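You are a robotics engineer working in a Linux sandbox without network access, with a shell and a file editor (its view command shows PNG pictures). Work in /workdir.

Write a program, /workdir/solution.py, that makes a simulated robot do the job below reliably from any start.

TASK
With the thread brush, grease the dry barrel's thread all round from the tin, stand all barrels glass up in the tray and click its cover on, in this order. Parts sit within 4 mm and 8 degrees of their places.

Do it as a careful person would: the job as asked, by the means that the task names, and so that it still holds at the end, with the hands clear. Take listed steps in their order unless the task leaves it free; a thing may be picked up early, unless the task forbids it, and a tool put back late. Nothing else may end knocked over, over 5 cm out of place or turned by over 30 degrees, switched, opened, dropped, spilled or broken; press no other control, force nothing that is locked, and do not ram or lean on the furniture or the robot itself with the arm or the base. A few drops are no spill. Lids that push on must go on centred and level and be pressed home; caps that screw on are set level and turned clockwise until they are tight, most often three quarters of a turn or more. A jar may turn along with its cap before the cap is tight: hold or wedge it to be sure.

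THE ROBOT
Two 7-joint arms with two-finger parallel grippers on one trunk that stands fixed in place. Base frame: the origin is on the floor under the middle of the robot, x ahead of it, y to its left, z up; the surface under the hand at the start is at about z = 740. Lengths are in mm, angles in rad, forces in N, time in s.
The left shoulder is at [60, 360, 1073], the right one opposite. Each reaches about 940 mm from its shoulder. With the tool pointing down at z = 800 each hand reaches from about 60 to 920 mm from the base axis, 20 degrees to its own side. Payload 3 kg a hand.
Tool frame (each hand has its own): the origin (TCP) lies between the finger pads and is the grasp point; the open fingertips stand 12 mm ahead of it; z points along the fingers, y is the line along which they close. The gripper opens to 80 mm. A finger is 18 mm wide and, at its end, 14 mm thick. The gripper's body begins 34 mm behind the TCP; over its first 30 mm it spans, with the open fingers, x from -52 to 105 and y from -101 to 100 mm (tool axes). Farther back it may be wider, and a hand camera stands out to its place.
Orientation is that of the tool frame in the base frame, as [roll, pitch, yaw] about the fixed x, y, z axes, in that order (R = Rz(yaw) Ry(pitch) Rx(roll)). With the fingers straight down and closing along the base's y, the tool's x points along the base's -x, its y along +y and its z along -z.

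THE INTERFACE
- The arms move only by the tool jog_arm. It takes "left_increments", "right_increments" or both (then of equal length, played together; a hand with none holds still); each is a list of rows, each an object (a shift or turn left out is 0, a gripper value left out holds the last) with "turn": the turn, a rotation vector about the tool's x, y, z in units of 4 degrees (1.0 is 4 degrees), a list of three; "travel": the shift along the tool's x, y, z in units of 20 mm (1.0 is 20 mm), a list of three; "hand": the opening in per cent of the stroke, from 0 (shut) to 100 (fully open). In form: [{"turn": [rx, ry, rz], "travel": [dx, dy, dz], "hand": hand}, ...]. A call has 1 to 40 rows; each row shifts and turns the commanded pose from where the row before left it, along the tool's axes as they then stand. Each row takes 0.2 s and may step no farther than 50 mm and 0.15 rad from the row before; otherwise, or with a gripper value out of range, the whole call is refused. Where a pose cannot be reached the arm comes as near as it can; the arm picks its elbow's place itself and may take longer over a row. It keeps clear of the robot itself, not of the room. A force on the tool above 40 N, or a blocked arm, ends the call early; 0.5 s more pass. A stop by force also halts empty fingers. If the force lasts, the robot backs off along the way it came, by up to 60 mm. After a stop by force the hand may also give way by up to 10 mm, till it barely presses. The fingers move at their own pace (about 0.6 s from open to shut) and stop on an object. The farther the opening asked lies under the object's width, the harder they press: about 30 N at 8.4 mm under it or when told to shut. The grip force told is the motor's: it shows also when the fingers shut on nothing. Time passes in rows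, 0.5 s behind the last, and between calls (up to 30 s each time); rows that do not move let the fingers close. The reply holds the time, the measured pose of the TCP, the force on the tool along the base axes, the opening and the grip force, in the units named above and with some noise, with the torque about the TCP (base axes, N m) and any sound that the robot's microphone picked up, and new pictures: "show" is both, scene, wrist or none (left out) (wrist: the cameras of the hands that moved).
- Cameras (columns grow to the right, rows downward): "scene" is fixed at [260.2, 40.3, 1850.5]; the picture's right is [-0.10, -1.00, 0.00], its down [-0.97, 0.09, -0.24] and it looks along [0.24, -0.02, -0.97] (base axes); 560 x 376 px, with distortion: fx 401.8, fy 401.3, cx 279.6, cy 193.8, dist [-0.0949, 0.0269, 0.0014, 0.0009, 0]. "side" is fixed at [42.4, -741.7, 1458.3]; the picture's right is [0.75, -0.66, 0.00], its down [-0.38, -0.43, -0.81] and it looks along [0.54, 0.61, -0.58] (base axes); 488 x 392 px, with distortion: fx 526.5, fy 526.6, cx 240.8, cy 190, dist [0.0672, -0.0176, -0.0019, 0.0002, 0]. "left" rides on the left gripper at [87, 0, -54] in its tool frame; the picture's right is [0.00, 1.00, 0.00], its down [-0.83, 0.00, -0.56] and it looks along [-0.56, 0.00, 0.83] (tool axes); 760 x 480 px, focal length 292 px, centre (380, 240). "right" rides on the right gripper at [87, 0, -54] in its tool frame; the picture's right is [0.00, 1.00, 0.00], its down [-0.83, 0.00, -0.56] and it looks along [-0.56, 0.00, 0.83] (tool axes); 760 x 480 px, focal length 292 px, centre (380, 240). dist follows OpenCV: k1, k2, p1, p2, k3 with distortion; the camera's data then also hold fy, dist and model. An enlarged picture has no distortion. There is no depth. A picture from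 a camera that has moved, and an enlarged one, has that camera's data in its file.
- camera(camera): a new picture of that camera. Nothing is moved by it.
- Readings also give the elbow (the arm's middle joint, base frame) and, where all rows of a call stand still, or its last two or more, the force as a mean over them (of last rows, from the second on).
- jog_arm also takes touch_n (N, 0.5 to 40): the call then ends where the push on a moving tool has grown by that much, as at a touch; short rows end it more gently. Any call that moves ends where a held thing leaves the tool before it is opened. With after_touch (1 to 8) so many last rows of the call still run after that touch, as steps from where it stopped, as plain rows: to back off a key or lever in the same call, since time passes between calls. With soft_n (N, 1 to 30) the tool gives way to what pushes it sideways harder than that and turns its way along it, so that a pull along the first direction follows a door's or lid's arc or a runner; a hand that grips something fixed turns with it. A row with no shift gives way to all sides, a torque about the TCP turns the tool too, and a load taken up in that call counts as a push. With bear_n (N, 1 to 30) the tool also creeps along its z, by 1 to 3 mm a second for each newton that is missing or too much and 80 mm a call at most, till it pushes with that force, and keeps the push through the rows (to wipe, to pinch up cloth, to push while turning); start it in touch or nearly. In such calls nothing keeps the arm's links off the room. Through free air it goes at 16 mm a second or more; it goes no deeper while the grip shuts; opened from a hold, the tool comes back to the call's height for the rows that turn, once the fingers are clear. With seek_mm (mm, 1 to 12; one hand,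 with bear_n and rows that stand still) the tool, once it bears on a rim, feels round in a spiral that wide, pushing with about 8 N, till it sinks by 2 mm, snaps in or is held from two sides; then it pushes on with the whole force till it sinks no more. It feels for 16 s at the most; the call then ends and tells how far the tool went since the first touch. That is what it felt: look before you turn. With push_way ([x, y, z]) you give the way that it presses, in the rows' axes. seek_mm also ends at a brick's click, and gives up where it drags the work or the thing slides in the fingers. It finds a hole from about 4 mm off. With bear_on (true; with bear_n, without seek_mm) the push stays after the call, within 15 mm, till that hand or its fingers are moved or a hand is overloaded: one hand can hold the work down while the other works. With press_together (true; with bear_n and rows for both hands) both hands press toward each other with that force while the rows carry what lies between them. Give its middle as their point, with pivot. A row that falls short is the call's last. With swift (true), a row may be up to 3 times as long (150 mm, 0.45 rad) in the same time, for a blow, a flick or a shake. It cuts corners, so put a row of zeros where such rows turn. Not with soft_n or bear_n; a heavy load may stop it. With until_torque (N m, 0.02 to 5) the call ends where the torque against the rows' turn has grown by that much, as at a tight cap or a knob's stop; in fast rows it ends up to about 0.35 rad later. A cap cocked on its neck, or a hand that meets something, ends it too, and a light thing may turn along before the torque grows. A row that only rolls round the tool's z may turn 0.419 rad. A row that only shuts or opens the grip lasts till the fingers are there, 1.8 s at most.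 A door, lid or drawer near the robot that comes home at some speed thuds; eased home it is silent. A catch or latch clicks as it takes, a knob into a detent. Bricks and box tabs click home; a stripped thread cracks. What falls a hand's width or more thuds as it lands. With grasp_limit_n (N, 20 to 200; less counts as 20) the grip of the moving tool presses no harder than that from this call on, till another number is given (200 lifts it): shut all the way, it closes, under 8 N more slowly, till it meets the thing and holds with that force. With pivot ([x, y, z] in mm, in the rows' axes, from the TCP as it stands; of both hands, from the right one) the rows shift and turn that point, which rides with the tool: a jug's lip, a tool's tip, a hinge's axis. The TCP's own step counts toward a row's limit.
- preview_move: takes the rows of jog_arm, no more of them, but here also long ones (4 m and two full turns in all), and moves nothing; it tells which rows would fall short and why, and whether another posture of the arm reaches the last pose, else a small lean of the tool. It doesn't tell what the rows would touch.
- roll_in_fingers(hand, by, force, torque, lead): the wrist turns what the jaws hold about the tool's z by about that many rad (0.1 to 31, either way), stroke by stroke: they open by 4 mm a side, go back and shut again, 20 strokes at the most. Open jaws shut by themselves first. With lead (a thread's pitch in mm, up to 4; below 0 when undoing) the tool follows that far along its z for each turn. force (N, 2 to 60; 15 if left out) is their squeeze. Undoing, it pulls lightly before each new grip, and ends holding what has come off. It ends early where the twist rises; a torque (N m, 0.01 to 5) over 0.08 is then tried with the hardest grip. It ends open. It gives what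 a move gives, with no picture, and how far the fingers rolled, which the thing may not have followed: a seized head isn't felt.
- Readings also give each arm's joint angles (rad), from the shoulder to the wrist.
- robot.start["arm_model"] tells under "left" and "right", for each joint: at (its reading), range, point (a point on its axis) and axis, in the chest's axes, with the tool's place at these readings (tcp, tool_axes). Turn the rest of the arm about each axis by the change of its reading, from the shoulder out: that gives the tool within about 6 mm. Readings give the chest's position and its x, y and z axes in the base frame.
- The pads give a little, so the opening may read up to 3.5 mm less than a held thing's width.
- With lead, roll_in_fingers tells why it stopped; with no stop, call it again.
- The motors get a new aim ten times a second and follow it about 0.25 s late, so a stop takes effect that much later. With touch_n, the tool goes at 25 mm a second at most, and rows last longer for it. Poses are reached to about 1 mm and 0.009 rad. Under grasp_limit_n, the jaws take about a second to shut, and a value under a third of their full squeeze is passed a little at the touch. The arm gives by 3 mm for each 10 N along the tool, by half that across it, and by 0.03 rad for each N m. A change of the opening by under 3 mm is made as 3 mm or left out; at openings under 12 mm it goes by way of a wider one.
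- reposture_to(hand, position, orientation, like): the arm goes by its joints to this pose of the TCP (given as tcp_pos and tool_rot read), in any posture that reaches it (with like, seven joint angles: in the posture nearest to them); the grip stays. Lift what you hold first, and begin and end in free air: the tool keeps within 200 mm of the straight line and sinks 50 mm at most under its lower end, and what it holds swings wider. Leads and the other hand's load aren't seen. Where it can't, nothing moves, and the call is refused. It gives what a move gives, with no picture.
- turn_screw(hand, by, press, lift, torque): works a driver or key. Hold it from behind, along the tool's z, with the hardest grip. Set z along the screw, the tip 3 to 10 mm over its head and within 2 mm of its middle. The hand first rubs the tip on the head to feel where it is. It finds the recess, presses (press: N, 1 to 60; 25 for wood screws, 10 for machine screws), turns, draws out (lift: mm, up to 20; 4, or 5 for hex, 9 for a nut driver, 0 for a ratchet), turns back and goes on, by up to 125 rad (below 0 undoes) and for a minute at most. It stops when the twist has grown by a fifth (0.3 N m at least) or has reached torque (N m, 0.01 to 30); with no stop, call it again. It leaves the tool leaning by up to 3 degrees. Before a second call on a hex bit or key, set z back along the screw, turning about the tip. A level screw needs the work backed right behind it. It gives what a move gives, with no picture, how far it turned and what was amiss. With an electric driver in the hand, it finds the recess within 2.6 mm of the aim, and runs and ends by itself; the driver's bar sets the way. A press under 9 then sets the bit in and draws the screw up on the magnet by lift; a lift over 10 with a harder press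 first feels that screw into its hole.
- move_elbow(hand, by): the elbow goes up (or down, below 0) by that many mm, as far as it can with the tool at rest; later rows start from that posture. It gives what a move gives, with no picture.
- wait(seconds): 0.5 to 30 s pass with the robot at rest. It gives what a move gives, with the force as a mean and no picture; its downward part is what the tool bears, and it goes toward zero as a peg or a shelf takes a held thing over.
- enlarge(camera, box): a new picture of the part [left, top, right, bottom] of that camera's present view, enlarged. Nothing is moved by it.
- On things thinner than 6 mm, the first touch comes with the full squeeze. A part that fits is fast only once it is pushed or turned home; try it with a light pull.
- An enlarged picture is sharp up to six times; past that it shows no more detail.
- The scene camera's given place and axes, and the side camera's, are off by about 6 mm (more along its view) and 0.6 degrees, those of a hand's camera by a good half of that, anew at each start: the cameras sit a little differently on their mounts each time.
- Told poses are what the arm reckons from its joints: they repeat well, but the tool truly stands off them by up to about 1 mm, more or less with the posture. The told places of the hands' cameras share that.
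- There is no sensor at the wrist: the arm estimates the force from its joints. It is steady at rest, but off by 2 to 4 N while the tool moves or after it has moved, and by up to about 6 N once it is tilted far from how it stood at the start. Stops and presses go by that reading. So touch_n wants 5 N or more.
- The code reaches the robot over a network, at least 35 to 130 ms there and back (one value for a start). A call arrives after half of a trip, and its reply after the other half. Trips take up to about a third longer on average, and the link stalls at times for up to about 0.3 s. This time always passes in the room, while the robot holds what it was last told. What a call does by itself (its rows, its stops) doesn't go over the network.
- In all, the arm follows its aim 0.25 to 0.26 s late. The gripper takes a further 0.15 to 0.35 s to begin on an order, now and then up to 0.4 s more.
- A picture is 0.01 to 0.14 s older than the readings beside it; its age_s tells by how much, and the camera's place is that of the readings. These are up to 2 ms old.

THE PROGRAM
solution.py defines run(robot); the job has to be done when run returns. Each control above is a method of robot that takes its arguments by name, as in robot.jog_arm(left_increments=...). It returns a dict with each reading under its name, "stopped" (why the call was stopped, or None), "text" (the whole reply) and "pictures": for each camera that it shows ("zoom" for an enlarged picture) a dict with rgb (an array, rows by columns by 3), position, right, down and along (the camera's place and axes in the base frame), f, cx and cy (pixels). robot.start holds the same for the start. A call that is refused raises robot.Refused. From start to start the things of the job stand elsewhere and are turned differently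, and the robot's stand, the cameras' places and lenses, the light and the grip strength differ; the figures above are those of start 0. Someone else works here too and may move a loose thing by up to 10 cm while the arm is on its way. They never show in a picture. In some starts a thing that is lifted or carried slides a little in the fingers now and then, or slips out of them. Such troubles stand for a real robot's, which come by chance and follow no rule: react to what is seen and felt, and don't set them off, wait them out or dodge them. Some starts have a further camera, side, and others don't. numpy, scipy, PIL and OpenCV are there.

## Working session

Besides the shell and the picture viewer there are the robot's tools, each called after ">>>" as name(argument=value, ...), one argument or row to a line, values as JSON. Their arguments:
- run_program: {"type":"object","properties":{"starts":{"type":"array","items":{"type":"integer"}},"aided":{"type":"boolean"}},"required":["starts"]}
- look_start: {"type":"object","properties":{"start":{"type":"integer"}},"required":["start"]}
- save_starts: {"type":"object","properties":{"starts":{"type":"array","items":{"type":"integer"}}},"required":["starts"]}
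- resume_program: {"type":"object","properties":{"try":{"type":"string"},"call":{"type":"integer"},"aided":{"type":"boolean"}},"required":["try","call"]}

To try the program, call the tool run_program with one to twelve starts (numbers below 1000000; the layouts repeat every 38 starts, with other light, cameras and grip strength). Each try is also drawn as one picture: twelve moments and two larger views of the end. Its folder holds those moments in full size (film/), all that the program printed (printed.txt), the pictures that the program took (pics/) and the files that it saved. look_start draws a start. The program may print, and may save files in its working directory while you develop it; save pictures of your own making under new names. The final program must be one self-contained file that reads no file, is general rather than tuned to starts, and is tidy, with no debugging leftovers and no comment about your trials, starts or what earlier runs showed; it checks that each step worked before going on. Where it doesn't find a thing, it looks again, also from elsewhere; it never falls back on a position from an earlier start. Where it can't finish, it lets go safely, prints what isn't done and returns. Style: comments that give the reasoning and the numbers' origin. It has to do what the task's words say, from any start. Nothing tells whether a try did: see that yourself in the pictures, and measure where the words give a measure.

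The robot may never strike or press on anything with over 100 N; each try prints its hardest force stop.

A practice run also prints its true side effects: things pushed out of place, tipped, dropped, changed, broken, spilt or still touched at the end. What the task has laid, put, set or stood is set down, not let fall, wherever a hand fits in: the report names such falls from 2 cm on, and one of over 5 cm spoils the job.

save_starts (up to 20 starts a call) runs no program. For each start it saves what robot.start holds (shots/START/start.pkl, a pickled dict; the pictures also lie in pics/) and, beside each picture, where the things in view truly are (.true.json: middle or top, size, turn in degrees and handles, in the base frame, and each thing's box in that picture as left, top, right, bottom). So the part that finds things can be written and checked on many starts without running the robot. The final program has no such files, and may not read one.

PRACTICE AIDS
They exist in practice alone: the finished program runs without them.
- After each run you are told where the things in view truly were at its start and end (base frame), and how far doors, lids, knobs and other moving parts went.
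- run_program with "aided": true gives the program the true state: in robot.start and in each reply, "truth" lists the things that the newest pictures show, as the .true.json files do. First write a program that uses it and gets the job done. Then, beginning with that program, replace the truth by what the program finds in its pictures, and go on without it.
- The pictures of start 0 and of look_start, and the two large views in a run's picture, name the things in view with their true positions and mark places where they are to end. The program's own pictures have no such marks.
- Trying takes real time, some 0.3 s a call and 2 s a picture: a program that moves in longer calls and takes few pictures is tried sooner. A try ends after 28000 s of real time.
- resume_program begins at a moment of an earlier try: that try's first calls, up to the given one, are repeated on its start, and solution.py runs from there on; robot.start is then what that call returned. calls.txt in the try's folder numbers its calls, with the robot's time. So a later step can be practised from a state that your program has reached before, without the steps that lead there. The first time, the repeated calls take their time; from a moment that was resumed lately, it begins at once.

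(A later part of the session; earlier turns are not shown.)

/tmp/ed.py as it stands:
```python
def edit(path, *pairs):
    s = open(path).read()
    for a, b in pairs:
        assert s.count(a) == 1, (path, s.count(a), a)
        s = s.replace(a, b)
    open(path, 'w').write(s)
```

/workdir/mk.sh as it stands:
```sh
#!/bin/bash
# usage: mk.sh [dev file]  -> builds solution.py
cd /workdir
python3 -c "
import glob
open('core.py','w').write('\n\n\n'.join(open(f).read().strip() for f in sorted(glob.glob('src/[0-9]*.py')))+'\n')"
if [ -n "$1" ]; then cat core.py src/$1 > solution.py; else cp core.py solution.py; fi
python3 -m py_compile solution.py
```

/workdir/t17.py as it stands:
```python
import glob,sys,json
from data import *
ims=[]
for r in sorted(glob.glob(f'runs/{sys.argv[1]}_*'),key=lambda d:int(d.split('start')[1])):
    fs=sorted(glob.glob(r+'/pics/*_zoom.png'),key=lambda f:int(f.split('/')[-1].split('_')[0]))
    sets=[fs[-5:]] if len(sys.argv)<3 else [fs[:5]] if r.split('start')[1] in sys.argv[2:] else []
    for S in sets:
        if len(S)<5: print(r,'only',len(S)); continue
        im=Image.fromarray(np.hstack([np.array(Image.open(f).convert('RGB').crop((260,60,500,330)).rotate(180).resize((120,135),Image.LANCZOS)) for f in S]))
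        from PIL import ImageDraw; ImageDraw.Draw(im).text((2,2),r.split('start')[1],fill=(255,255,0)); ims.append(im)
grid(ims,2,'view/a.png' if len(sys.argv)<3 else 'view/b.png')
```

```bash
cd /workdir && python3 rep.py 071; ./mk.sh; cp -r src /tmp/src_tidy1; sed -n 1215,1705p solution.py
```

```text
== 071_start114 cream [0.58, 0.8, 0.8, 0.8, 0.8] coat [0.82] tuft 0 low 0.7 -0.3 -0.7 -1.6 -0.5 -0.5 0.1 -0.3 0.1 -0.9 0.2 -0.1
    [] inplace 0 0
plan 23 t 46  0 left 0.5 [692.2, -37.7, 787.0, -0.7, 0.0] [612.4, -21.5, 791.0, -1.1, 0.0]
Starting over from a fresh look: test: seated the dry barrel
Starting over from a fresh look: a barrel had got into a pocket before the greasing
  # 211 grease>park>travel stopped in row 12 (left hand): the held thing left the tool[]
Starting over from a fresh look: the right arm did not get there (stopped in row 12 (left hand): the held thing left the tool; the commanded pose is now the measured one)
   held 380 small cle [ 2.2  0.7 -9.2] tilt 0
The job is done.
            way = [at_height(plan.arm.q, max(plan.arm.q[2], HOVER))]
            for q in [plan.put] if plan.arm.load else [plan.take, plan.put]:
                way += self.scene.route(plan.arm, way[-1], at_height(q, HOVER)) + [q, at_height(q, HOVER)]
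            if plan.arm.can_follow(*way):
                return plan
        raise Trouble('no way to reach it')

    def holds(self, arm):
        return arm.load is not None and abs(arm.width() - arm.load.width) < 2.5

    def check_hold(self, arm):
        if not self.holds(arm):
            raise Trouble(f'the {arm.name} hand has lost its hold')

    def take(self, arm, thing, q, width, hover=HOVER):
        """Go down round the thing, shut the fingers and lift it; width is what they should then read."""
        if not arm.go(q, step=5, touch_n=10):
            # Touching down up to 4 mm early, as on the hole plate, still leaves a good grip.
            if not arm.reply['stopped'] or arm.measured()[2] > q[2] + 4:
                arm.missed.append(q)
                raise Trouble('the fingers did not get all the way down')
            q = at_height(q, arm.measured()[2] + 1)
            arm.move(q)
        arm.load = Load(thing, to_tool(q, thing.points()), q, width)
        arm.move(opening=0, rest=5)
        self.check_hold(arm)
        arm.move(at_height(q, hover), step=15)
        self.check_hold(arm)

    def lower(self, arm, q):
        """Lower the load by touch to 1.5 mm past its place; returns how far above that it came to rest."""
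        if arm.go(at_height(q, q[2] + 24), step=5, rest=0, touch_n=9):
            arm.go(at_height(q, q[2] - 1.5), step=3, touch_n=8)
        return arm.measured()[2] - q[2]

    def release(self, arm):
        """Open just enough to come free, which keeps the fingers off the neighbours, and rise."""
        arm.go(opening=max(arm.load.width + 9, SLIM), rest=4)
        arm.load = None
        arm.move(at_height(arm.q, HOVER), step=15, rest=0)

    def put_back(self, arm):
        if self.holds(arm):
            q = arm.load.back_to
            self.travel(arm, at_height(q, HIGH_HOVER))
            # At the limit of its reach the arm may fall short on the way down; a little nearer it doesn't.
            for nearer in (0, 6, 12):
                if self.lower(arm, moved(q, -nearer * heading(arm.bearing(q)))) < 3 or arm.reply['stopped']:
                    break
            if arm.load.thing is self.scene.brush:
                self.scene.brush = self.scene.brush_home
        if arm.load:
            self.release(arm)

    def let_go(self, arm):
        """The last resort: set down by touch what is still held, right where it is."""
        if self.holds(arm):
            arm.go(at_height(arm.q, BENCH + tip_depth(arm.q[4])), step=5, touch_n=8)
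        if arm.load:
            self.release(arm)

    def clear_hands(self):
        """Put back whatever is held and draw both arms aside."""
        for arm in (self.right, self.left):
            try:
                self.put_back(arm)
            except Trouble:
                self.let_go(arm)
            self.park(arm)

    # ---- looking ---------------------------------------------------------
    def survey(self, shift):
        """Look at the bench from all round with both hands' cameras; shift moves the viewpoints.

        From 240 mm up, a picture takes in most of the mat. The right hand's last stop shows the bench beside it."""
        self.left.move(pose((400 + 2 * shift, 3 * shift, 1060)), opening=80)
        views = [self.left.look()]
        mat = find_mat(views)
        if mat is None:
            raise Trouble('the mat is not to be seen')
        x, y = mat.place[:2] + [25 - abs(shift), 10 + shift]
        for arm in self.arms:
            s = arm.sign
            stops = [pose((x - 70, y + 100 * s, 990)), pose((x - 40, y + 200 * s, 990), -1.57 * s),
                     pose((x, y + 110 * s, 990), -3.1 * s)]
            for q in stops + [pose((x - 70, y - 380, 990))] * (arm is self.right):
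                arm.go(q, opening=80)
                views.append(arm.look())
            arm.move(arm.park_pose)
            arm.raise_elbow()
        old, self.scene = self.scene, Scene(views, self.arms, self.scene)
        barrels = self.scene.barrels
        if self.scene.stray:
            self.lift_off_tray()
            raise Trouble('a barrel had fallen onto the tray')
        if self.scene.missing:
            raise Trouble(f'{self.scene.missing} of the barrels not seen on the bench or in a pocket')
        if not self.greased:
            if self.scene.filled.any():
                self.unseat(self.scene.filled.argmax())
                raise Trouble('a barrel had got into a pocket before the greasing')
            # A partly greased barrel may look finished, so those known as finished are ruled out first.
            known = [b.place for b in old.barrels if not b.dry] if old and any(b.dry for b in old.barrels) else []
            unknown = [b for b in barrels if all(apart(b.place, place) > 8 for place in known)]
            min(unknown or barrels, key=lambda b: greasiness(views, b.place, b.axis)).dry = True

    def check_tray(self, arm, trust):
        if not self.scene.tray.is_in_place(self.scene.hide_seated([arm.look()]), trust):
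            raise Trouble('the tray has been moved')

    # ---- barrels ---------------------------------------------------------
    def take_barrel(self, arm, barrel, q):
        self.travel(arm, at_height(q, HOVER), opening=WIDE)
        seen, views = Barrel(barrel.place, barrel.axis), [arm.look()]
        if not seen.refine(views) or apart(seen.place, barrel.place) > 6:
            arm.missed.append(q)  # if it is there after all, another side will show it better
            raise Trouble('a barrel is not where it was')
        if barrel.staged and barrel.upright and seen.is_reversed(views):
            raise Trouble('a barrel has been stood on its glass')
        # One view is good to 1.1 mm and the survey to 0.8 mm; a barrel set down since is less certain.
        shift = (0.7 if barrel.staged else 0.35) * (seen.place - barrel.place)
        q = moved(q, shift)
        q[3] += np.cross(barrel.axis, seen.axis)[2]
        barrel.place, barrel.axis = barrel.place + shift, seen.axis
        arm.move(at_height(q, HOVER), rest=0)
        self.take(arm, barrel, q, BARREL_HELD)

    def deliver(self, plan):
        """Set the held barrel down as planned: in a pocket, or on the mat to be taken anew."""
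        scene, arm, barrel, q = self.scene, plan.arm, plan.arm.load.thing, plan.put
        pocket = next((k for k in range(len(POCKETS)) if apart(scene.seated(k).place, plan.result.place) < 5), None)
        self.travel(arm, at_height(q, HOVER))
        if pocket is not None:
            self.check_tray(arm, 0.4)
            q = moved(q, scene.seated(pocket).place - plan.result.place)
            arm.move(at_height(q, HOVER), rest=0)
        self.check_hold(arm)
        # A pocket has 1.5 mm of play. Its rim stops the foot 18 mm short or the thread 13 mm short, so it
        # may take two searches to get in. A barrel that has slid in the fingers touches down early too.
        height, before = self.lower(arm, q), np.inf
        while pocket is not None and self.holds(arm) and 7 < height < min(before - 2, 30):
            arm.seek(9, 4)
            height, before = arm.q[2] - q[2], height
        self.check_hold(arm)
        if height > 11:
            raise Trouble('a barrel did not go down into its place')
        self.release(arm)
        if pocket is None:
            barrel.place, barrel.axis, barrel.staged = plan.result.place, plan.result.axis, True
        else:
            scene.filled[pocket] = True
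            scene.barrels.remove(barrel)

    def lift_off_tray(self):
        """Move a barrel that has fallen onto the tray to the mat, or first a seated one that is in its way."""
        scene, barrel = self.scene, self.scene.stray
        results = scene.stands(barrel) if barrel.upright else scene.layings(self.arms, barrel)
        plans = scene.carries(self.arms, barrel, results, 5)
        if not plans and scene.filled.any():
            scene.barrels.append(barrel)
            self.unseat(min(np.flatnonzero(scene.filled), key=lambda k: apart(scene.seated(k).place, barrel.place)))
            return
        _, arm, take, put, _ = self.first_feasible(plans)
        self.travel(arm, at_height(take, HOVER), opening=NARROW)
        self.check_tray(arm, 0)
        self.take(arm, barrel, take, BARREL_HELD)
        arm.load = arm.load._replace(back_to=put)
        self.put_back(arm)

    def unseat(self, pocket):
        self.scene.stray, self.scene.filled[pocket] = self.scene.seated(pocket), False
        self.lift_off_tray()

    def with_stagings(self, barrel, plans):
        """The plans, and if none is easy, also those that first move the barrel to a handier place."""
        if min([NO_WAY] + [plan.cost for plan in plans]) > 3.5 and not (barrel.staged and barrel.upright):
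            return plans + self.scene.stagings(self.arms, barrel)
        return plans

    def seat_next(self):
        """Near barrels go first, which clears the way to the far ones."""
        barrel = min(self.scene.barrels, key=lambda b: (not b.staged, not b.upright, b.place[0]))
        plan = self.first_feasible(self.with_stagings(barrel, self.scene.seatings(self.arms, barrel)))
        self.take_barrel(plan.arm, barrel, plan.take)
        self.deliver(plan)

    # ---- greasing --------------------------------------------------------
    def take_dry_barrel(self):
        """The left hand must hold it straight from above, to roll it about its own axis."""
        barrel = next(b for b in self.scene.barrels if b.dry)
        for _ in range(4):
            grips = self.scene.grips(self.left, barrel, [0.0]) if barrel.upright else []
            plans = [Plan(cost, self.left, take, pose(self.work_place), None) for cost, take in grips]
            plan = self.first_feasible(self.with_stagings(barrel, plans))
            self.take_barrel(plan.arm, barrel, plan.take)
            if plan.result is None:
                return
            self.deliver(plan)
        raise Trouble('the dry barrel is out of reach')

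    def look_at_brush(self, arm, q, opening):
        """Look at the brush from this pose, and make sure that it lies where it is thought to."""
        self.travel(arm, q, opening=opening)
        brush = self.scene.brush.seen_in(arm.look())
        if brush is None:
            raise Trouble('the brush is not where it should be')
        return brush

    def tidy_brush(self):
        """Lay the brush back on its rest, with either hand, if it has fallen or been moved."""
        scene = self.scene
        if scene.brush_is_home():
            return
        _, arm, take, put, _ = self.first_feasible(scene.carries(self.arms, scene.brush, [(scene.brush_home, 0)], 10))
        self.look_at_brush(arm, at_height(take, HOVER), SLIM)
        self.take(arm, scene.brush, take, BRUSH_HELD, HIGH_HOVER)
        arm.load = arm.load._replace(back_to=put)
        self.lay_brush_down(arm)

    def lay_brush_down(self, arm):
        self.put_back(arm)
        self.look_at_brush(arm, arm.q, 80)

    def make_room_for_brush(self):
        """Stand a barrel elsewhere if it is where the hand must go to take the brush."""
        hand = to_room(working_grip(self.scene.brush), hand_points(SLIM))
        for barrel in self.scene.barrels:
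            if barrel.distance(hand).min() < 2:
                plan = self.first_feasible(self.scene.stagings(self.arms, barrel))
                self.take_barrel(plan.arm, barrel, plan.take)
                self.deliver(plan)

    def take_brush(self):
        arm, brush = self.right, self.scene.brush
        # Seen from across, both of its ends are equally near the camera, which places it best.
        brush = self.look_at_brush(arm, pose((*brush.place[:2], HIGH_HOVER), brush.yaw - np.pi / 2), SLIM)
        q = working_grip(brush)
        self.travel(arm, at_height(q, HIGH_HOVER))
        self.take(arm, brush, q, BRUSH_HELD, HIGH_HOVER)
        self.note_brush_line(to_tool(q, brush.at([BRUSH_GRIP, BRUSH_HALF])))

    def note_brush_line(self, line):
        """Note how the brush lies in the hand, and with it the pose that lays it level on its rest."""
        self.brush_line, home = line, self.scene.brush_home
        q = self.brush_pose(home.ends[1], np.arcsin(home.axis[2]), home.yaw)
        q[4] = min(q[4], BRUSH_LEAN + 0.2)  # keeps the camera off the mat; the rest levels a drooping brush
        self.right.load = self.right.load._replace(back_to=q)

    def brush_pose(self, tip, elevation, yaw=np.pi / 2):
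        """The right hand's pose that puts the brush's tip there, pointing up by the elevation."""
        grip, end = self.brush_line
        way = unit(end - grip)
        return pose_for(tip, end, yaw, elevation + np.arctan2(way[2], -way[0]))

    def roll_to(self, yaw, turn=0.4):
        self.left.move(pose(self.work_place, yaw), turn=turn)
        self.check_hold(self.left)

    def nearer_first(self, rolls):
        return sorted(rolls, key=lambda roll: abs(roll - self.left.q[3]))

    def measure_brush(self):
        """Show the brush to the left camera from both sides, for it pivots in the fingers under 3 N.

        Returns the tuft's blue as a share of its green."""
        arm = self.right
        self.left.raise_elbow()
        arm.raise_elbow()
        self.travel(arm, self.brush_pose(self.foot + [0, -40, 10], 0.05))
        self.check_hold(arm)
        views = []
        for roll in self.nearer_first(ROLL):
            self.roll_to(roll)
            views.append(self.left.look())
        line = find_held_brush(views, to_room(arm.q, self.brush_line))
        if line is None:
            raise Trouble('the brush is not to be seen in the hand')
        self.note_brush_line(to_tool(arm.q, line))
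        # Making up for more than 7 degrees would bring the right hand into the left one's sweep,
        # or its camera down among the things on the mat.
        if abs(self.brush_pose(self.foot, 0)[4] - BRUSH_LEAN) > 0.12:
            raise Trouble('the brush has turned in the fingers')
        # Whatever error the camera has, it shifts the barrel as it does the tuft.
        self.foot = self.work_place - (FOOT_UNDER_HAND + find_slide(views, self.left.load.points)) * UP
        tuft = line[1] - np.arange(3, 12)[:, None] * unit(line[1] - line[0])
        return mean([mean(view.sample('blue', tuft)) for view in views])

    def dip(self):
        """Find the tin again and dip the tuft into its middle at 45 degrees, which clears the rim."""
        arm, tin = self.right, self.scene.tin
        self.travel(arm, pose(tin.place + [-60, 10, 135], np.pi / 2))
        if not tin.refine([arm.look()]):
            raise Trouble('the tin is not where it was')
        above = self.brush_pose(tin.place + 60 * UP, -0.78)
        arm.move(above, moved(above, -35 * UP), rest=0)
        arm.go(moved(above, (GREASE_LEVEL - self.dip_depth - 60) * UP), step=3, rest=2, touch_n=10)
        arm.move(above, rest=0)

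    def load_brush(self):
        """Dip till the tuft is cream: its blue is 0.6 of its green when dry, and 0.8 with grease on."""
        for _ in range(3):
            self.dip()
            if self.measure_brush() > 0.68:
                return
            self.dip_depth = min(self.dip_depth + 2, 7)
        raise Trouble('the brush takes up no grease')

    def stroke(self, side, row):
        """Lay the tuft's side against the thread and roll the barrel past it, to and fro."""
        def beside(gap, past, height=row):  # 8 degrees upward keeps the right hand under the left one's sweep
            return self.brush_pose(self.foot + [side * gap, past, height], 0.14)

        def force_at(gap, height):
            self.right.move(beside(gap, 5, height), step=8, rest=3)
            return -side * self.right.reply['left_wrist_force'][0]
        # The roll that pulls along the brush draws the tuft down by about 1.5 mm, so it comes last and higher.
        start, end = ROLL[::side]
        self.roll_to(start)
        self.right.move(beside(24, -30), beside(24, 5), step=5, rest=0, touch_n=15)
        try:
            for roll, height in ((end, row), (start, row + 1.5)):
                # The tuft touches at 17 mm from the axis and gives by 0.6 N/mm. It needs about 3 N to stay
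                # in touch all the way round, which the left arm reads well while it rests.
                free, gap = force_at(24, height), 13.0
                while (push := force_at(gap, height) - free) < 2.6 and gap > 9.5:
                    gap -= min((3.2 - push) / 0.6, 2)
                if push < 1.5:
                    raise Trouble('the brush does not touch the thread')
                self.roll_to(roll, turn=0.11)
        finally:
            self.right.move(beside(24, 5), beside(24, -30), rest=0)
        self.check_hold(self.right)

    def coat_is_whole(self):
        """Turn the barrel before the right camera, which keeps clear of the left hand's sweep."""
        self.travel(self.right, pose(self.foot + [0, -150, 15], np.pi / 2, 0.52), opening=80)
        views = []
        for roll in np.linspace(*self.nearer_first((1.2, -3.7)), 5):
            self.roll_to(roll)
            views.append(self.right.look_closely(self.foot + 14 * UP, 70))
        # An even coat reads 0.85 or more, a thin patch under 0.8 and a bare one under 0.3. Light alone
        # may pull the reading down, so less is asked of each further coat.
        self.coats += 1
        return thinnest_coat(views, self.foot) > max(0.88 - 0.08 * self.coats, 0.6)

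    def grease(self):
        """Brush the rows that are still to do, lay the brush back, check the coat and set the barrel down."""
        scene = self.scene
        self.make_room_for_brush()
        self.work_place = scene.work_place()
        self.take_dry_barrel()
        self.travel(self.left, pose(self.work_place, ROLL[0]))
        self.foot = self.work_place - FOOT_UNDER_HAND * UP
        if self.rows_to_brush:
            self.take_brush()
            self.measure_brush()
            while self.rows_to_brush:
                for side in (-1, 1):
                    self.load_brush()
                    self.stroke(side, self.rows_to_brush[0])
                self.rows_to_brush.pop(0)
            self.lay_brush_down(self.right)
        if not self.coat_is_whole():
            self.rows_to_brush = list(THREAD_ROWS)
            raise Trouble('the thread is not greased all round')
        self.greased = True
        self.park(self.right)
        barrel = self.left.load.thing
        results = scene.pockets(self.arms) + scene.stands(barrel)
        self.deliver(self.first_feasible(scene.deliveries(self.left, barrel, self.left.load.back_to, results)))

    # ---- the cover -------------------------------------------------------
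    def look_round(self, arm, thing):
        views = []
        for q in self.scene.viewpoints(arm, thing):
            self.travel(arm, q, opening=80)
            views.append(arm.look())
        return views

    def take_cover(self):
        """Measure tray and cover with the hand that is to join them, take the cover, and return the plan."""
        scene = self.scene
        arm = self.first_feasible(plan for arm in self.arms for plan in scene.cover_plans(arm)).arm
        views = self.look_round(arm, scene.tray)
        if glass_in_pockets(views, scene.tray).min() < 0.4:
            raise Trouble('a pocket shows no glass')
        if not scene.tray.refine(scene.hide_seated(views)):
            raise Trouble('the tray is not where it was')
        if not scene.cover.refine(self.look_round(arm, scene.cover)):
            raise Trouble('the cover is not where it was')
        plan = self.first_feasible(scene.cover_plans(arm))
        self.travel(arm, at_height(plan.take, HOVER), opening=WIDE)
        if not scene.cover.is_in_place([arm.look()]):
            raise Trouble('the cover has been moved')
        self.take(arm, scene.cover, plan.take, COVER_HELD, HIGH_HOVER)
        return plan

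    def lay_cover_on(self, arm, put):
        """Lower the cover onto the tray by touch; it doesn't matter if it slips out once it is over it."""
        try:
            self.travel(arm, at_height(put, HIGH_HOVER))
            self.check_hold(arm)
            self.check_tray(arm, 0)
            arm.move(moved(put, 16 * UP), step=5, touch_n=9, rest=0)
            arm.go(moved(put, -2 * UP), step=2, touch_n=8)
        except Trouble:
            if self.holds(arm) or apart(arm.q, put) > 15:
                raise

    def regrip_cover(self, arm, put):
        """Feel for its top with open fingers and take its ridge anew; the hand's height then tells the cover's."""
        arm.move(opening=60, rest=4)
        arm.go(at_height(arm.q, put[2] - 5), step=2, touch_n=8)
        arm.move(moved(arm.measured(), 2 * UP))
        arm.move(opening=0, rest=6)
        self.check_hold(arm)

    def close_tray(self):
        _, arm, _, put, _ = self.take_cover()

        def rides_high(by):
            return not self.closed and arm.measured()[2] > put[2] + by
        self.lay_cover_on(arm, put)
        # Within 2.5 mm of its place the cover drops over the tray and rests about 1 mm short of home.
        # If it seems higher it has either slid in the fingers or landed on the tray's top, where
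        # pressing would wedge it: then feel for the place first.
        if rides_high(1.8) or not self.holds(arm):
            self.regrip_cover(arm, put)
        if rides_high(2.1):
            arm.seek(25, 6)
            self.closed = arm.clicked()
        if rides_high(2.8):
            arm.move(at_height(arm.q, HIGH_HOVER + 10), step=10)
            raise Trouble('the cover does not go over the tray')
        # It clicks at 10 to 20 N; the second push stays under the arm's limit of 40.
        for force in (24, 37):
            if not self.closed:
                arm.go(at_height(arm.q, put[2] - 22), step=1.5, touch_n=force)
                self.closed = arm.clicked()
        # Clicked or not, it is not lifted again now, for the tray could come with it.
        self.cover_is_on = True
        arm.go(at_height(arm.q, put[2]), step=3)
        self.release(arm)

    # ---- the whole -------------------------------------------------------
    def work(self):
        """Do what is left, in the task's order. A barrel may need three carries: laid, stood and seated."""
        self.tidy_brush()
        if not self.greased:
            self.grease()
        for _ in range(3 * len(POCKETS)):
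            if self.scene.barrels:
                self.seat_next()
        self.close_tray()

    def seated_count(self):
        return self.scene.filled.sum() if self.scene else 0

    def progress(self):
        return self.greased + self.seated_count() - len(self.rows_to_brush)

    def undone(self):
        steps = [(self.greased, 'greasing the dry barrel'),
                 (self.seated_count() == len(POCKETS), 'standing all barrels in the tray'),
                 (self.closed, 'clicking the cover on'),
                 (not self.scene or self.scene.brush_is_home(), 'laying the brush back on its rest')]
        return [step for done, step in steps if not done]


def run(robot):
    job = Job(robot)
    # Whatever goes wrong, the answer is the same: empty the hands, look at everything anew, go on.
    # A ValueError comes from a fit that has found nothing in its picture to go by.
    setbacks = (Trouble, robot.Refused, ValueError)
    stuck, best = 0, job.progress()
    while stuck < PATIENCE and not job.cover_is_on:
        try:
            job.clear_hands()
            job.survey((0, 20, -20)[stuck % 3])
            job.work()
        except setbacks as trouble:
            print('Starting over from a fresh look:', trouble)
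        stuck, best = (0, job.progress()) if job.progress() > best else (stuck + 1, best)
    try:
        job.clear_hands()
    except setbacks as trouble:
        print('The arms could not be drawn aside:', trouble)
        for arm in job.arms:
            with suppress(*setbacks):
                job.let_go(arm)
    print('Not done: ' + ', '.join(job.undone()) if job.undone() else 'The job is done.')
```

```bash
cd /workdir && python3 - <<'E'
import sys; sys.path.insert(0,'/tmp')
from ed import edit
edit('src/70_job.py',('An even coat reads 0.85 or more, a thin patch under 0.8 and a bare one under 0.3. Light alone','An even coat reads 0.8 to 0.9, a thin patch less and a bare one under 0.3. Light alone'))
E
./mk.sh; md5sum solution.py; ls runs/071_start114
```

```text
302472f8af0425ec4eb3bdbfc16f104c  solution.py
calls.txt
drift.txt
film
film.png
log.json
out.txt
pics
printed.txt
solution.py
```

>>> run_program(
  starts=[200,201,202,203,204,205,206,207,208,209],
)

```text
start 200: the program ran to its end; ended at 572 s after 300 calls; force stops 0; side effects: none; picture: runs/072_start200/film.png
truly, at the start (base frame, mm): thread brush middle [520.0, -95.0, 774.0], turned 90.0 degrees; dry barrel middle [592.0, -30.0, 770.0], turned 131.0 degrees; small blister tray middle [695.0, -20.0, 763.0], turned -90.0 degrees; finished barrel middle [497.0, 124.0, 770.0], turned 22.0 degrees; finished barrel middle [802.0, 97.0, 770.0], turned 122.0 degrees; finished barrel middle [771.0, -156.0, 770.0], turned -119.0 degrees; finished barrel middle [779.0, 40.0, 770.0], turned 85.0 degrees; finished barrel middle [476.0, 68.0, 770.0], turned 104.0 degrees; finished barrel middle [784.0, -103.0, 770.0], turned 46.0 degrees; finished barrel middle [678.0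, -176.0, 770.0], turned 166.0 degrees; small clear cover middle [664.0, -353.0, 762.0], turned -162.0 degrees; grease tin middle [592.0, -190.0, 762.0], turned -84.0 degrees; lot hole plate middle [675.0, 165.0, 754.0], turned -94.0 degrees
truly, at the end (base frame, mm): thread brush middle [521.0, -95.0, 774.0], turned 90.0 degrees; finished barrel middle [718.0, -89.0, 774.0], turned -179.0 degrees; small blister tray middle [695.0, -20.0, 763.0], turned -90.0 degrees; finished barrel middle [718.0, 48.0, 774.0], turned 7.0 degrees; finished barrel middle [674.0, -88.0, 774.0], turned 103.0 degrees; finished barrel middle [673.0, 2.0, 774.0], turned -134.0 degrees; finished barrel middle [672.0, -42.0, 774.0], turned 60.0 degrees; finished barrel middle [719.0, -42.0, 774.0], turned 85.0 degrees; finished barrel middle [672.0, 48.0, 774.0], turned 61.0 degrees; dry barrel middle [718.0, 4.0, 774.0], turned 133.0 degrees; small clear cover middle [695.0, -20.0, 790.0], turned -90.0 degrees; grease tin middle [592.0, -190.0, 762.0], turned -84.0 degrees
The job is done.

start 201: the program ran to its end; ended at 805 s after 390 calls; force stops 0; side effects: none; picture: runs/072_start201/film.png
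truly, at the start (base frame, mm): thread brush middle [470.0, -95.0, 774.0], turned 90.0 degrees; dry barrel middle [565.0, 51.0, 770.0], turned -100.0 degrees; small blister tray middle [630.0, -56.0, 763.0], turned 176.0 degrees; finished barrel middle [643.0, 271.0, 770.0], turned -79.0 degrees; finished barrel middle [568.0, 261.0, 770.0], turned -127.0 degrees; finished barrel middle [457.0, 58.0, 770.0], turned -104.0 degrees; finished barrel middle [689.0, 46.0, 770.0], turned 130.0 degrees; finished barrel middle [448.0, 151.0, 770.0], turned 39.0 degrees; finished barrel middle [735.0, 255.0, 770.0], turned 166.0 degrees; finished barrel middle [699.0, -163.0, 770.0], turned 61.0 degrees; small clear cover middle [769.0, -366.0, 762.0], turned 99.0 degrees; grease tin middle [605.0, -193.0, 762.0], turned -93.0 degrees; lot hole plate middle [625.0, 165.0, 754.0], turned -94.0 degrees
truly, at the end (base frame, mm): thread brush middle [470.0, -95.0, 774.0], turned 90.0 degrees; finished barrel middle [560.0, -73.0, 774.0], turned 157.0 degrees; small blister tray middle [629.0, -55.0, 763.0], turned 177.0 degrees; finished barrel middle [609.0, -31.0, 774.0], turned -76.0 degrees; finished barrel middle [651.0, -79.0, 774.0], turned -129.0 degrees; finished barrel middle [653.0, -33.0, 774.0], turned -152.0 degrees; finished barrel middle [606.0, -75.0, 774.0], turned 109.0 degrees; finished barrel middle [695.0, -82.0, 774.0], turned 10.0 degrees; finished barrel middle [563.0, -29.0, 774.0], turned 40.0 degrees; dry barrel middle [697.0, -37.0, 774.0], turned -94.0 degrees; small clear cover middle [629.0, -55.0, 790.0], turned -3.0 degrees; grease tin middle [605.0, -193.0, 762.0], turned -93.0 degrees
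Starting over from a fresh look: the left arm did not get there (stopped in row 11 (left hand): the held thing left the tool; the commanded pose is now the measured one)
Starting over from a fresh look: a barrel has been stood on its glass
The job is done.

start 202: the program ran to its end; ended at 1429 s after 678 calls; force stops 0; side effects: none; picture: runs/072_start202/film.png
truly, at the start (base frame, mm): thread brush middle [420.0, -145.0, 774.0], turned 90.0 degrees; dry barrel middle [687.0, 26.0, 770.0], turned 25.0 degrees; small blister tray middle [568.0, -136.0, 763.0], turned -174.0 degrees; finished barrel middle [423.0, 207.0, 770.0], turned -117.0 degrees; finished barrel middle [526.0, -22.0, 770.0], turned 140.0 degrees; finished barrel middle [654.0, 220.0, 770.0], turned -104.0 degrees; finished barrel middle [394.0, 115.0, 770.0], turned -119.0 degrees; finished barrel middle [628.0, -22.0, 770.0], turned 144.0 degrees; finished barrel middle [412.0, 63.0, 770.0], turned 47.0 degrees; finished barrel middle [401.0, 13.0, 770.0], turned 92.0 degrees; small clear cover middle [690.0, -416.0, 762.0], turned 31.0 degrees; grease tin middle [517.0, -245.0, 762.0], turned -89.0 degrees; lot hole plate middle [575.0, 115.0, 754.0], turned -94.0 degrees; tray leaflet middle [846.0, -25.0, 873.0], turned -89.0 degrees
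truly, at the end (base frame, mm): thread brush middle [421.0, -145.0, 774.0], turned 90.0 degrees; finished barrel middle [504.0, -160.0, 774.0], turned -102.0 degrees; small blister tray middle [570.0, -132.0, 763.0], turned -175.0 degrees; finished barrel middle [548.0, -113.0, 774.0], turned -170.0 degrees; finished barrel middle [551.0, -158.0, 774.0], turned 171.0 degrees; finished barrel middle [640.0, -151.0, 774.0], turned -140.0 degrees; finished barrel middle [501.0, -116.0, 774.0], turned -177.0 degrees; finished barrel middle [596.0, -153.0, 774.0], turned 18.0 degrees; finished barrel middle [592.0, -109.0, 774.0], turned 47.0 degrees; dry barrel middle [636.0, -103.0, 774.0], turned -37.0 degrees; small clear cover middle [570.0, -132.0, 790.0], turned 5.0 degrees; grease tin middle [517.0, -244.0, 762.0], turned -89.0 degrees
Starting over from a fresh look: the right arm did not get there (out of reach)
Starting over from a fresh look: the left arm did not get there (stopped in row 8 (left hand): the held thing left the tool; the commanded pose is now the measured one)
Starting over from a fresh look: the thread is not greased all round
Starting over from a fresh look: the right arm did not get there (out of reach)
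The job is done.

start 203: the program ran to its end; ended at 1156 s after 562 calls; force stops 0; side effects: none; picture: runs/072_start203/film.png
truly, at the start (base frame, mm): thread brush middle [420.0, -145.0, 774.0], turned 90.0 degrees; dry barrel middle [365.0, -140.0, 770.0], turned 4.0 degrees; small blister tray middle [560.0, -86.0, 763.0], turned -92.0 degrees; finished barrel middle [608.0, 188.0, 770.0], turned 62.0 degrees; finished barrel middle [675.0, -164.0, 770.0], turned 110.0 degrees; finished barrel middle [398.0, 206.0, 770.0], turned -63.0 degrees; finished barrel middle [474.0, -12.0, 770.0], turned 47.0 degrees; finished barrel middle [401.0, 27.0, 770.0], turned -86.0 degrees; finished barrel middle [430.0, 89.0, 770.0], turned 67.0 degrees; finished barrel middle [639.0, -222.0, 770.0], turned 178.0 degrees; small clear cover middle [563.0, -421.0, 762.0], turned 177.0 degrees; lot hole plate middle [544.0, 91.0, 754.0], turned -95.0 degrees; grease tin middle [482.0, -250.0, 762.0], turned -91.0 degrees; tray leaflet middle [857.0, -26.0, 873.0], turned -86.0 degrees
truly, at the end (base frame, mm): thread brush middle [421.0, -145.0, 774.0], turned 90.0 degrees; finished barrel middle [580.0, -153.0, 774.0], turned -1.0 degrees; small blister tray middle [560.0, -86.0, 763.0], turned -92.0 degrees; finished barrel middle [538.0, -62.0, 774.0], turned 61.0 degrees; finished barrel middle [535.0, -153.0, 774.0], turned 108.0 degrees; finished barrel middle [583.0, -64.0, 774.0], turned -92.0 degrees; finished barrel middle [540.0, -18.0, 774.0], turned -43.0 degrees; finished barrel middle [582.0, -108.0, 774.0], turned 43.0 degrees; finished barrel middle [536.0, -108.0, 774.0], turned 177.0 degrees; dry barrel middle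 [586.0, -20.0, 774.0], turned 29.0 degrees; small clear cover middle [560.0, -86.0, 790.0], turned -92.0 degrees; grease tin middle [482.0, -250.0, 762.0], turned -91.0 degrees
Starting over from a fresh look: the right arm did not get there (out of reach)
Starting over from a fresh look: the right arm did not get there (out of reach)
Starting over from a fresh look: the right arm did not get there (out of reach)
The job is done.

start 204: the program ran to its end; ended at 722 s after 355 calls; force stops 0; side effects: none; picture: runs/072_start204/film.png
truly, at the start (base frame, mm): thread brush middle [570.0, -45.0, 774.0], turned 90.0 degrees; dry barrel middle [783.0, 4.0, 770.0], turned -127.0 degrees; small blister tray middle [765.0, -156.0, 763.0], turned 72.0 degrees; finished barrel middle [684.0, 304.0, 770.0], turned 161.0 degrees; finished barrel middle [885.0, 187.0, 752.0], turned -88.0 degrees; finished barrel middle [770.0, 320.0, 770.0], turned 149.0 degrees; finished barrel middle [555.0, 112.0, 770.0], turned -171.0 degrees; finished barrel middle [727.0, 6.0, 770.0], turned -150.0 degrees; finished barrel middle [724.0, 109.0, 770.0], turned -35.0 degrees; finished barrel middle [804.0, 110.0, 770.0], turned -140.0 degrees; small clear cover middle [827.0, -385.0, 762.0], turned -167.0 degrees; lot hole plate middle [725.0, 215.0, 754.0], turned -94.0 degrees; grease tin middle [634.0, -117.0, 762.0], turned -93.0 degrees
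truly, at the end (base frame, mm): thread brush middle [571.0, -42.0, 773.0], turned 90.0 degrees; finished barrel middle [768.0, -86.0, 774.0], turned -159.0 degrees; small blister tray middle [767.0, -157.0, 763.0], turned 72.0 degrees; finished barrel middle [782.0, -185.0, 774.0], turned 51.0 degrees; finished barrel middle [725.0, -212.0, 774.0], turned 125.0 degrees; finished barrel middle [796.0, -141.0, 774.0], turned 162.0 degrees; finished barrel middle [740.0, -170.0, 774.0], turned -163.0 degrees; finished barrel middle [753.0, -128.0, 774.0], turned -44.0 degrees; finished barrel middle [767.0, -227.0, 774.0], turned 167.0 degrees; dry barrel middle [810.0, -99.0, 774.0], turned 180.0 degrees; small clear cover middle [767.0, -157.0, 790.0], turned -108.0 degrees
The job is done.

start 205: the program ran to its end; ended at 1083 s after 528 calls; force stops 0; side effects: none; picture: runs/072_start205/film.png
truly, at the start (base frame, mm): thread brush middle [620.0, -95.0, 774.0], turned 90.0 degrees; dry barrel middle [711.0, 62.0, 770.0], turned 47.0 degrees; small blister tray middle [766.0, -50.0, 763.0], turned 18.0 degrees; finished barrel middle [559.0, -127.0, 770.0], turned -31.0 degrees; finished barrel middle [812.0, 72.0, 770.0], turned 42.0 degrees; finished barrel middle [901.0, 55.0, 770.0], turned 85.0 degrees; finished barrel middle [620.0, 186.0, 770.0], turned 120.0 degrees; finished barrel middle [775.0, 272.0, 770.0], turned 111.0 degrees; finished barrel middle [869.0, 274.0, 770.0], turned -131.0 degrees; finished barrel middle [718.0, 271.0, 770.0], turned -166.0 degrees; small clear cover middle [721.0, -438.0, 762.0], turned 54.0 degrees; grease tin middle [691.0, -185.0, 762.0], turned -94.0 degrees; lot hole plate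 middle [775.0, 165.0, 754.0], turned -94.0 degrees
truly, at the end (base frame, mm): thread brush middle [620.0, -92.0, 774.0], turned 90.0 degrees; finished barrel middle [823.0, -9.0, 774.0], turned 149.0 degrees; small blister tray middle [765.0, -51.0, 763.0], turned 18.0 degrees; finished barrel middle [837.0, -52.0, 774.0], turned -108.0 degrees; finished barrel middle [792.0, -66.0, 774.0], turned 70.0 degrees; finished barrel middle [708.0, -94.0, 774.0], turned 25.0 degrees; finished barrel middle [751.0, -78.0, 774.0], turned 101.0 degrees; finished barrel middle [694.0, -51.0, 774.0], turned -136.0 degrees; finished barrel middle [781.0, -23.0, 774.0], turned 62.0 degrees; dry barrel middle [738.0, -36.0, 774.0], turned 40.0 degrees; small clear cover middle [765.0, -51.0, 790.0], turned 18.0 degrees
Starting over from a fresh look: the tin is not where it was
Starting over from a fresh look: the tin is not where it was
Starting over from a fresh look: the tin is not where it was
The job is done.

start 206: the program ran to its end; ended at 1058 s after 523 calls; force stops 0; side effects: none; picture: runs/072_start206/film.png
truly, at the start (base frame, mm): thread brush middle [570.0, -195.0, 774.0], turned 90.0 degrees; dry barrel middle [576.0, 62.0, 770.0], turned -69.0 degrees; small blister tray middle [736.0, -142.0, 763.0], turned 90.0 degrees; finished barrel middle [587.0, -44.0, 770.0], turned -68.0 degrees; finished barrel middle [645.0, -45.0, 770.0], turned 54.0 degrees; finished barrel middle [710.0, 3.0, 770.0], turned -96.0 degrees; finished barrel middle [806.0, 175.0, 770.0], turned -113.0 degrees; finished barrel middle [827.0, -51.0, 770.0], turned -131.0 degrees; finished barrel middle [854.0, 12.0, 770.0], turned -105.0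 degrees; finished barrel middle [624.0, 156.0, 770.0], turned -177.0 degrees; small clear cover middle [738.0, -517.0, 762.0], turned -14.0 degrees; grease tin middle [630.0, -250.0, 762.0], turned -102.0 degrees; lot hole plate middle [725.0, 65.0, 754.0], turned -94.0 degrees
truly, at the end (base frame, mm): thread brush middle [570.0, -194.0, 774.0], turned 90.0 degrees; dry barrel middle [712.0, -74.0, 774.0], turned -122.0 degrees; small blister tray middle [735.0, -141.0, 763.0], turned 90.0 degrees; finished barrel middle [758.0, -75.0, 774.0], turned -91.0 degrees; finished barrel middle [758.0, -165.0, 774.0], turned 86.0 degrees; finished barrel middle [757.0, -210.0, 774.0], turned -89.0 degrees; finished barrel middle [713.0, -119.0, 774.0], turned -114.0 degrees; finished barrel middle [712.0, -210.0, 774.0], turned 62.0 degrees; finished barrel middle [712.0, -164.0, 774.0], turned -127.0 degrees; finished barrel middle [759.0, -119.0, 774.0], turned 165.0 degrees; small clear cover middle [735.0, -141.0, 790.0], turned 90.0 degrees; grease tin middle [630.0, -249.0, 762.0], turned -102.0 degrees
Starting over from a fresh look: the left arm did not get there (stopped in row 6 (left hand): the held thing left the tool; the commanded pose is now the measured one)
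Starting over from a fresh look: the right arm did not get there (stopped in row 5 (right hand): the held thing left the tool; the commanded pose is now the measured one)
Starting over from a fresh look: the left arm did not get there (stopped in row 10 (left hand): the held thing left the tool; the commanded pose is now the measured one)
The job is done.

start 207: the program ran to its end; ended at 607 s after 306 calls; force stops 0; side effects: none; picture: runs/072_start207/film.png
truly, at the start (base frame, mm): thread brush middle [570.0, -195.0, 774.0], turned 90.0 degrees; dry barrel middle [563.0, 107.0, 770.0], turned 53.0 degrees; small blister tray middle [722.0, -136.0, 763.0], turned 168.0 degrees; finished barrel middle [795.0, -5.0, 770.0], turned -23.0 degrees; finished barrel middle [714.0, 174.0, 770.0], turned -177.0 degrees; finished barrel middle [569.0, -32.0, 770.0], turned -165.0 degrees; finished barrel middle [709.0, -23.0, 770.0], turned -51.0 degrees; finished barrel middle [527.0, 22.0, 770.0], turned -16.0 degrees; finished barrel middle [797.0, 160.0, 770.0], turned -30.0 degrees; finished barrel middle [845.0, -8.0, 770.0], turned 44.0 degrees; small clear cover middle [705.0, -540.0, 762.0], turned 25.0 degrees; grease tin middle [640.0, -285.0, 762.0], turned -90.0 degrees; lot hole plate middle [725.0, 65.0, 754.0], turned -94.0 degrees
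truly, at the end (base frame, mm): thread brush middle [571.0, -196.0, 774.0], turned 90.0 degrees; finished barrel middle [652.0, -145.0, 774.0], turned -56.0 degrees; small blister tray middle [723.0, -137.0, 763.0], turned 168.0 degrees; finished barrel middle [740.0, -163.0, 774.0], turned -18.0 degrees; finished barrel middle [706.0, -111.0, 774.0], turned -160.0 degrees; finished barrel middle [784.0, -173.0, 774.0], turned 176.0 degrees; finished barrel middle [750.0, -119.0, 774.0], turned -89.0 degrees; finished barrel middle [794.0, -129.0, 774.0], turned -38.0 degrees; finished barrel middle [697.0, -154.0, 774.0], turned 149.0 degrees; dry barrel middle [662.0, -101.0, 774.0], turned 42.0 degrees; small clear cover middle [723.0, -137.0, 790.0], turned -12.0 degrees; grease tin middle [640.0, -285.0, 762.0], turned -90.0 degrees
The job is done.

start 208: the program ran to its end; ended at 642 s after 326 calls; force stops 0; side effects: none; picture: runs/072_start208/film.png
truly, at the start (base frame, mm): thread brush middle [570.0, -245.0, 774.0], turned 90.0 degrees; dry barrel middle [668.0, -127.0, 770.0], turned -71.0 degrees; small blister tray middle [758.0, -252.0, 763.0], turned 90.0 degrees; finished barrel middle [852.0, -157.0, 770.0], turned 57.0 degrees; finished barrel middle [774.0, -100.0, 770.0], turned -159.0 degrees; finished barrel middle [855.0, 112.0, 770.0], turned -27.0 degrees; finished barrel middle [672.0, 115.0, 770.0], turned 10.0 degrees; finished barrel middle [824.0, -78.0, 770.0], turned -95.0 degrees; finished barrel middle [587.0, -22.0, 770.0], turned 5.0 degrees; finished barrel middle [756.0, 120.0, 770.0], turned -134.0 degrees; small clear cover middle [802.0, -552.0, 762.0], turned 141.0 degrees; grease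 tin middle [647.0, -316.0, 762.0], turned -80.0 degrees; lot hole plate middle [725.0, 15.0, 754.0], turned -94.0 degrees
truly, at the end (base frame, mm): thread brush middle [571.0, -244.0, 774.0], turned 89.0 degrees; finished barrel middle [733.0, -181.0, 774.0], turned 180.0 degrees; small blister tray middle [754.0, -249.0, 763.0], turned 90.0 degrees; finished barrel middle [732.0, -227.0, 774.0], turned 170.0 degrees; finished barrel middle [732.0, -317.0, 774.0], turned -135.0 degrees; finished barrel middle [777.0, -271.0, 774.0], turned 2.0 degrees; finished barrel middle [731.0, -271.0, 774.0], turned -79.0 degrees; finished barrel middle [778.0, -226.0, 774.0], turned -3.0 degrees; finished barrel middle [777.0, -316.0, 774.0], turned -106.0 degrees; dry barrel middle [778.0, -182.0, 774.0], turned -92.0 degrees; small clear cover middle [754.0, -249.0, 790.0], turned -90.0 degrees; grease tin middle [647.0, -316.0, 762.0], turned -80.0 degrees
The job is done.

start 209: the program ran to its end; ended at 609 s after 309 calls; force stops 0; side effects: none; picture: runs/072_start209/film.png
truly, at the start (base frame, mm): thread brush middle [520.0, -195.0, 774.0], turned 90.0 degrees; dry barrel middle [545.0, 46.0, 770.0], turned -79.0 degrees; small blister tray middle [686.0, -136.0, 763.0], turned 9.0 degrees; finished barrel middle [621.0, 192.0, 770.0], turned 149.0 degrees; finished barrel middle [576.0, -26.0, 770.0], turned -30.0 degrees; finished barrel middle [723.0, -31.0, 770.0], turned -87.0 degrees; finished barrel middle [723.0, 189.0, 770.0], turned 9.0 degrees; finished barrel middle [506.0, -57.0, 770.0], turned 3.0 degrees; finished barrel middle [800.0, 157.0, 770.0], turned 36.0 degrees; finished barrel middle [637.0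, -32.0, 770.0], turned -126.0 degrees; small clear cover middle [702.0, -517.0, 762.0], turned -79.0 degrees; lot hole plate middle [653.0, 85.0, 754.0], turned -80.0 degrees; grease tin middle [659.0, -253.0, 762.0], turned -81.0 degrees
truly, at the end (base frame, mm): thread brush middle [521.0, -194.0, 774.0], turned 90.0 degrees; finished barrel middle [750.0, -102.0, 774.0], turned -18.0 degrees; small blister tray middle [686.0, -135.0, 763.0], turned 9.0 degrees; finished barrel middle [706.0, -109.0, 774.0], turned 119.0 degrees; finished barrel middle [757.0, -147.0, 774.0], turned -16.0 degrees; finished barrel middle [616.0, -124.0, 774.0], turned -100.0 degrees; finished barrel middle [668.0, -160.0, 774.0], turned 27.0 degrees; finished barrel middle [623.0, -167.0, 774.0], turned 45.0 degrees; finished barrel middle [713.0, -154.0, 774.0], turned -131.0 degrees; dry barrel middle [661.0, -115.0, 774.0], turned -83.0 degrees; small clear cover middle [686.0, -135.0, 790.0], turned -171.0 degrees; grease tin middle [659.0, -253.0, 762.0], turned -81.0 degrees
The job is done.
```

```bash
cd /workdir; python3 t17.py 072; ls runs/072_start200/film runs/072_start200/pics | tail -32 | tr '\n' ' '; cat data.py
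```

```text
246_right.json 246_right.png 252_right.json 252_right.png 263_left.json 263_left.png 270_left.json 270_left.png 280_right.json 280_right.png 287_right.json 287_right.png 297_left.json 297_left.png 304_left.json 304_left.png 315_right.json 315_right.png 317_right.json 317_right.png 319_right.json 319_right.png 321_right.json 321_right.png 323_right.json 323_right.png 325_right.json 325_right.png 328_right.json 328_right.png 334_right.json 334_right.png import json,glob,numpy as np
from PIL import Image
np.set_printoptions(suppress=True,precision=2,linewidth=170)
def load(f):
    d=json.load(open(f.replace('.png','.json'))); d['rgb']=np.array(Image.open(f).convert('RGB')); d['file']=f; return d
def runs(): return sorted(glob.glob('runs/017_start*')+glob.glob('runs/018_start*'))
def shots(run):
    L=json.load(open(run+'/log.json')); fs=[f for f in sorted(glob.glob(run+'/pics/*.png')) if '/000_' not in f]
    out=[]
    for l in L['log']:
        for f in fs:
            if np.allclose(json.load(open(f.replace('.png','.json')))['position'],l['pos'],atol=.06): fs.remove(f); d=load(f); d.update(l); out.append(d); break
    return out,L['things']
def proj(c,P):
    d=np.array(P,float)-c['position']; z=d@c['along']
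    return np.stack([c['cx']+c['f']*(d@c['right'])/z, c['cy']+c['f']*(d@c['down'])/z],-1)
def crop(c,P,half,size=120):
    u=proj(c,P); w=half*c['f']/((np.array(P)-c['position'])@c['along'])
    return Image.fromarray(c['rgb']).crop([int(round(x)) for x in (u[0]-w,u[1]-w,u[0]+w,u[1]+w)]).resize((size,size),Image.BICUBIC)
def grid(ims,cols,out='view/a.png'):
    w,h=ims[0].size; S=Image.new('RGB',(w*cols,h*((len(ims)+cols-1)//cols)))
    for i,im in enumerate(ims): S.paste(im,((i%cols)*w,(i//cols)*h))
    S.save(out)
```

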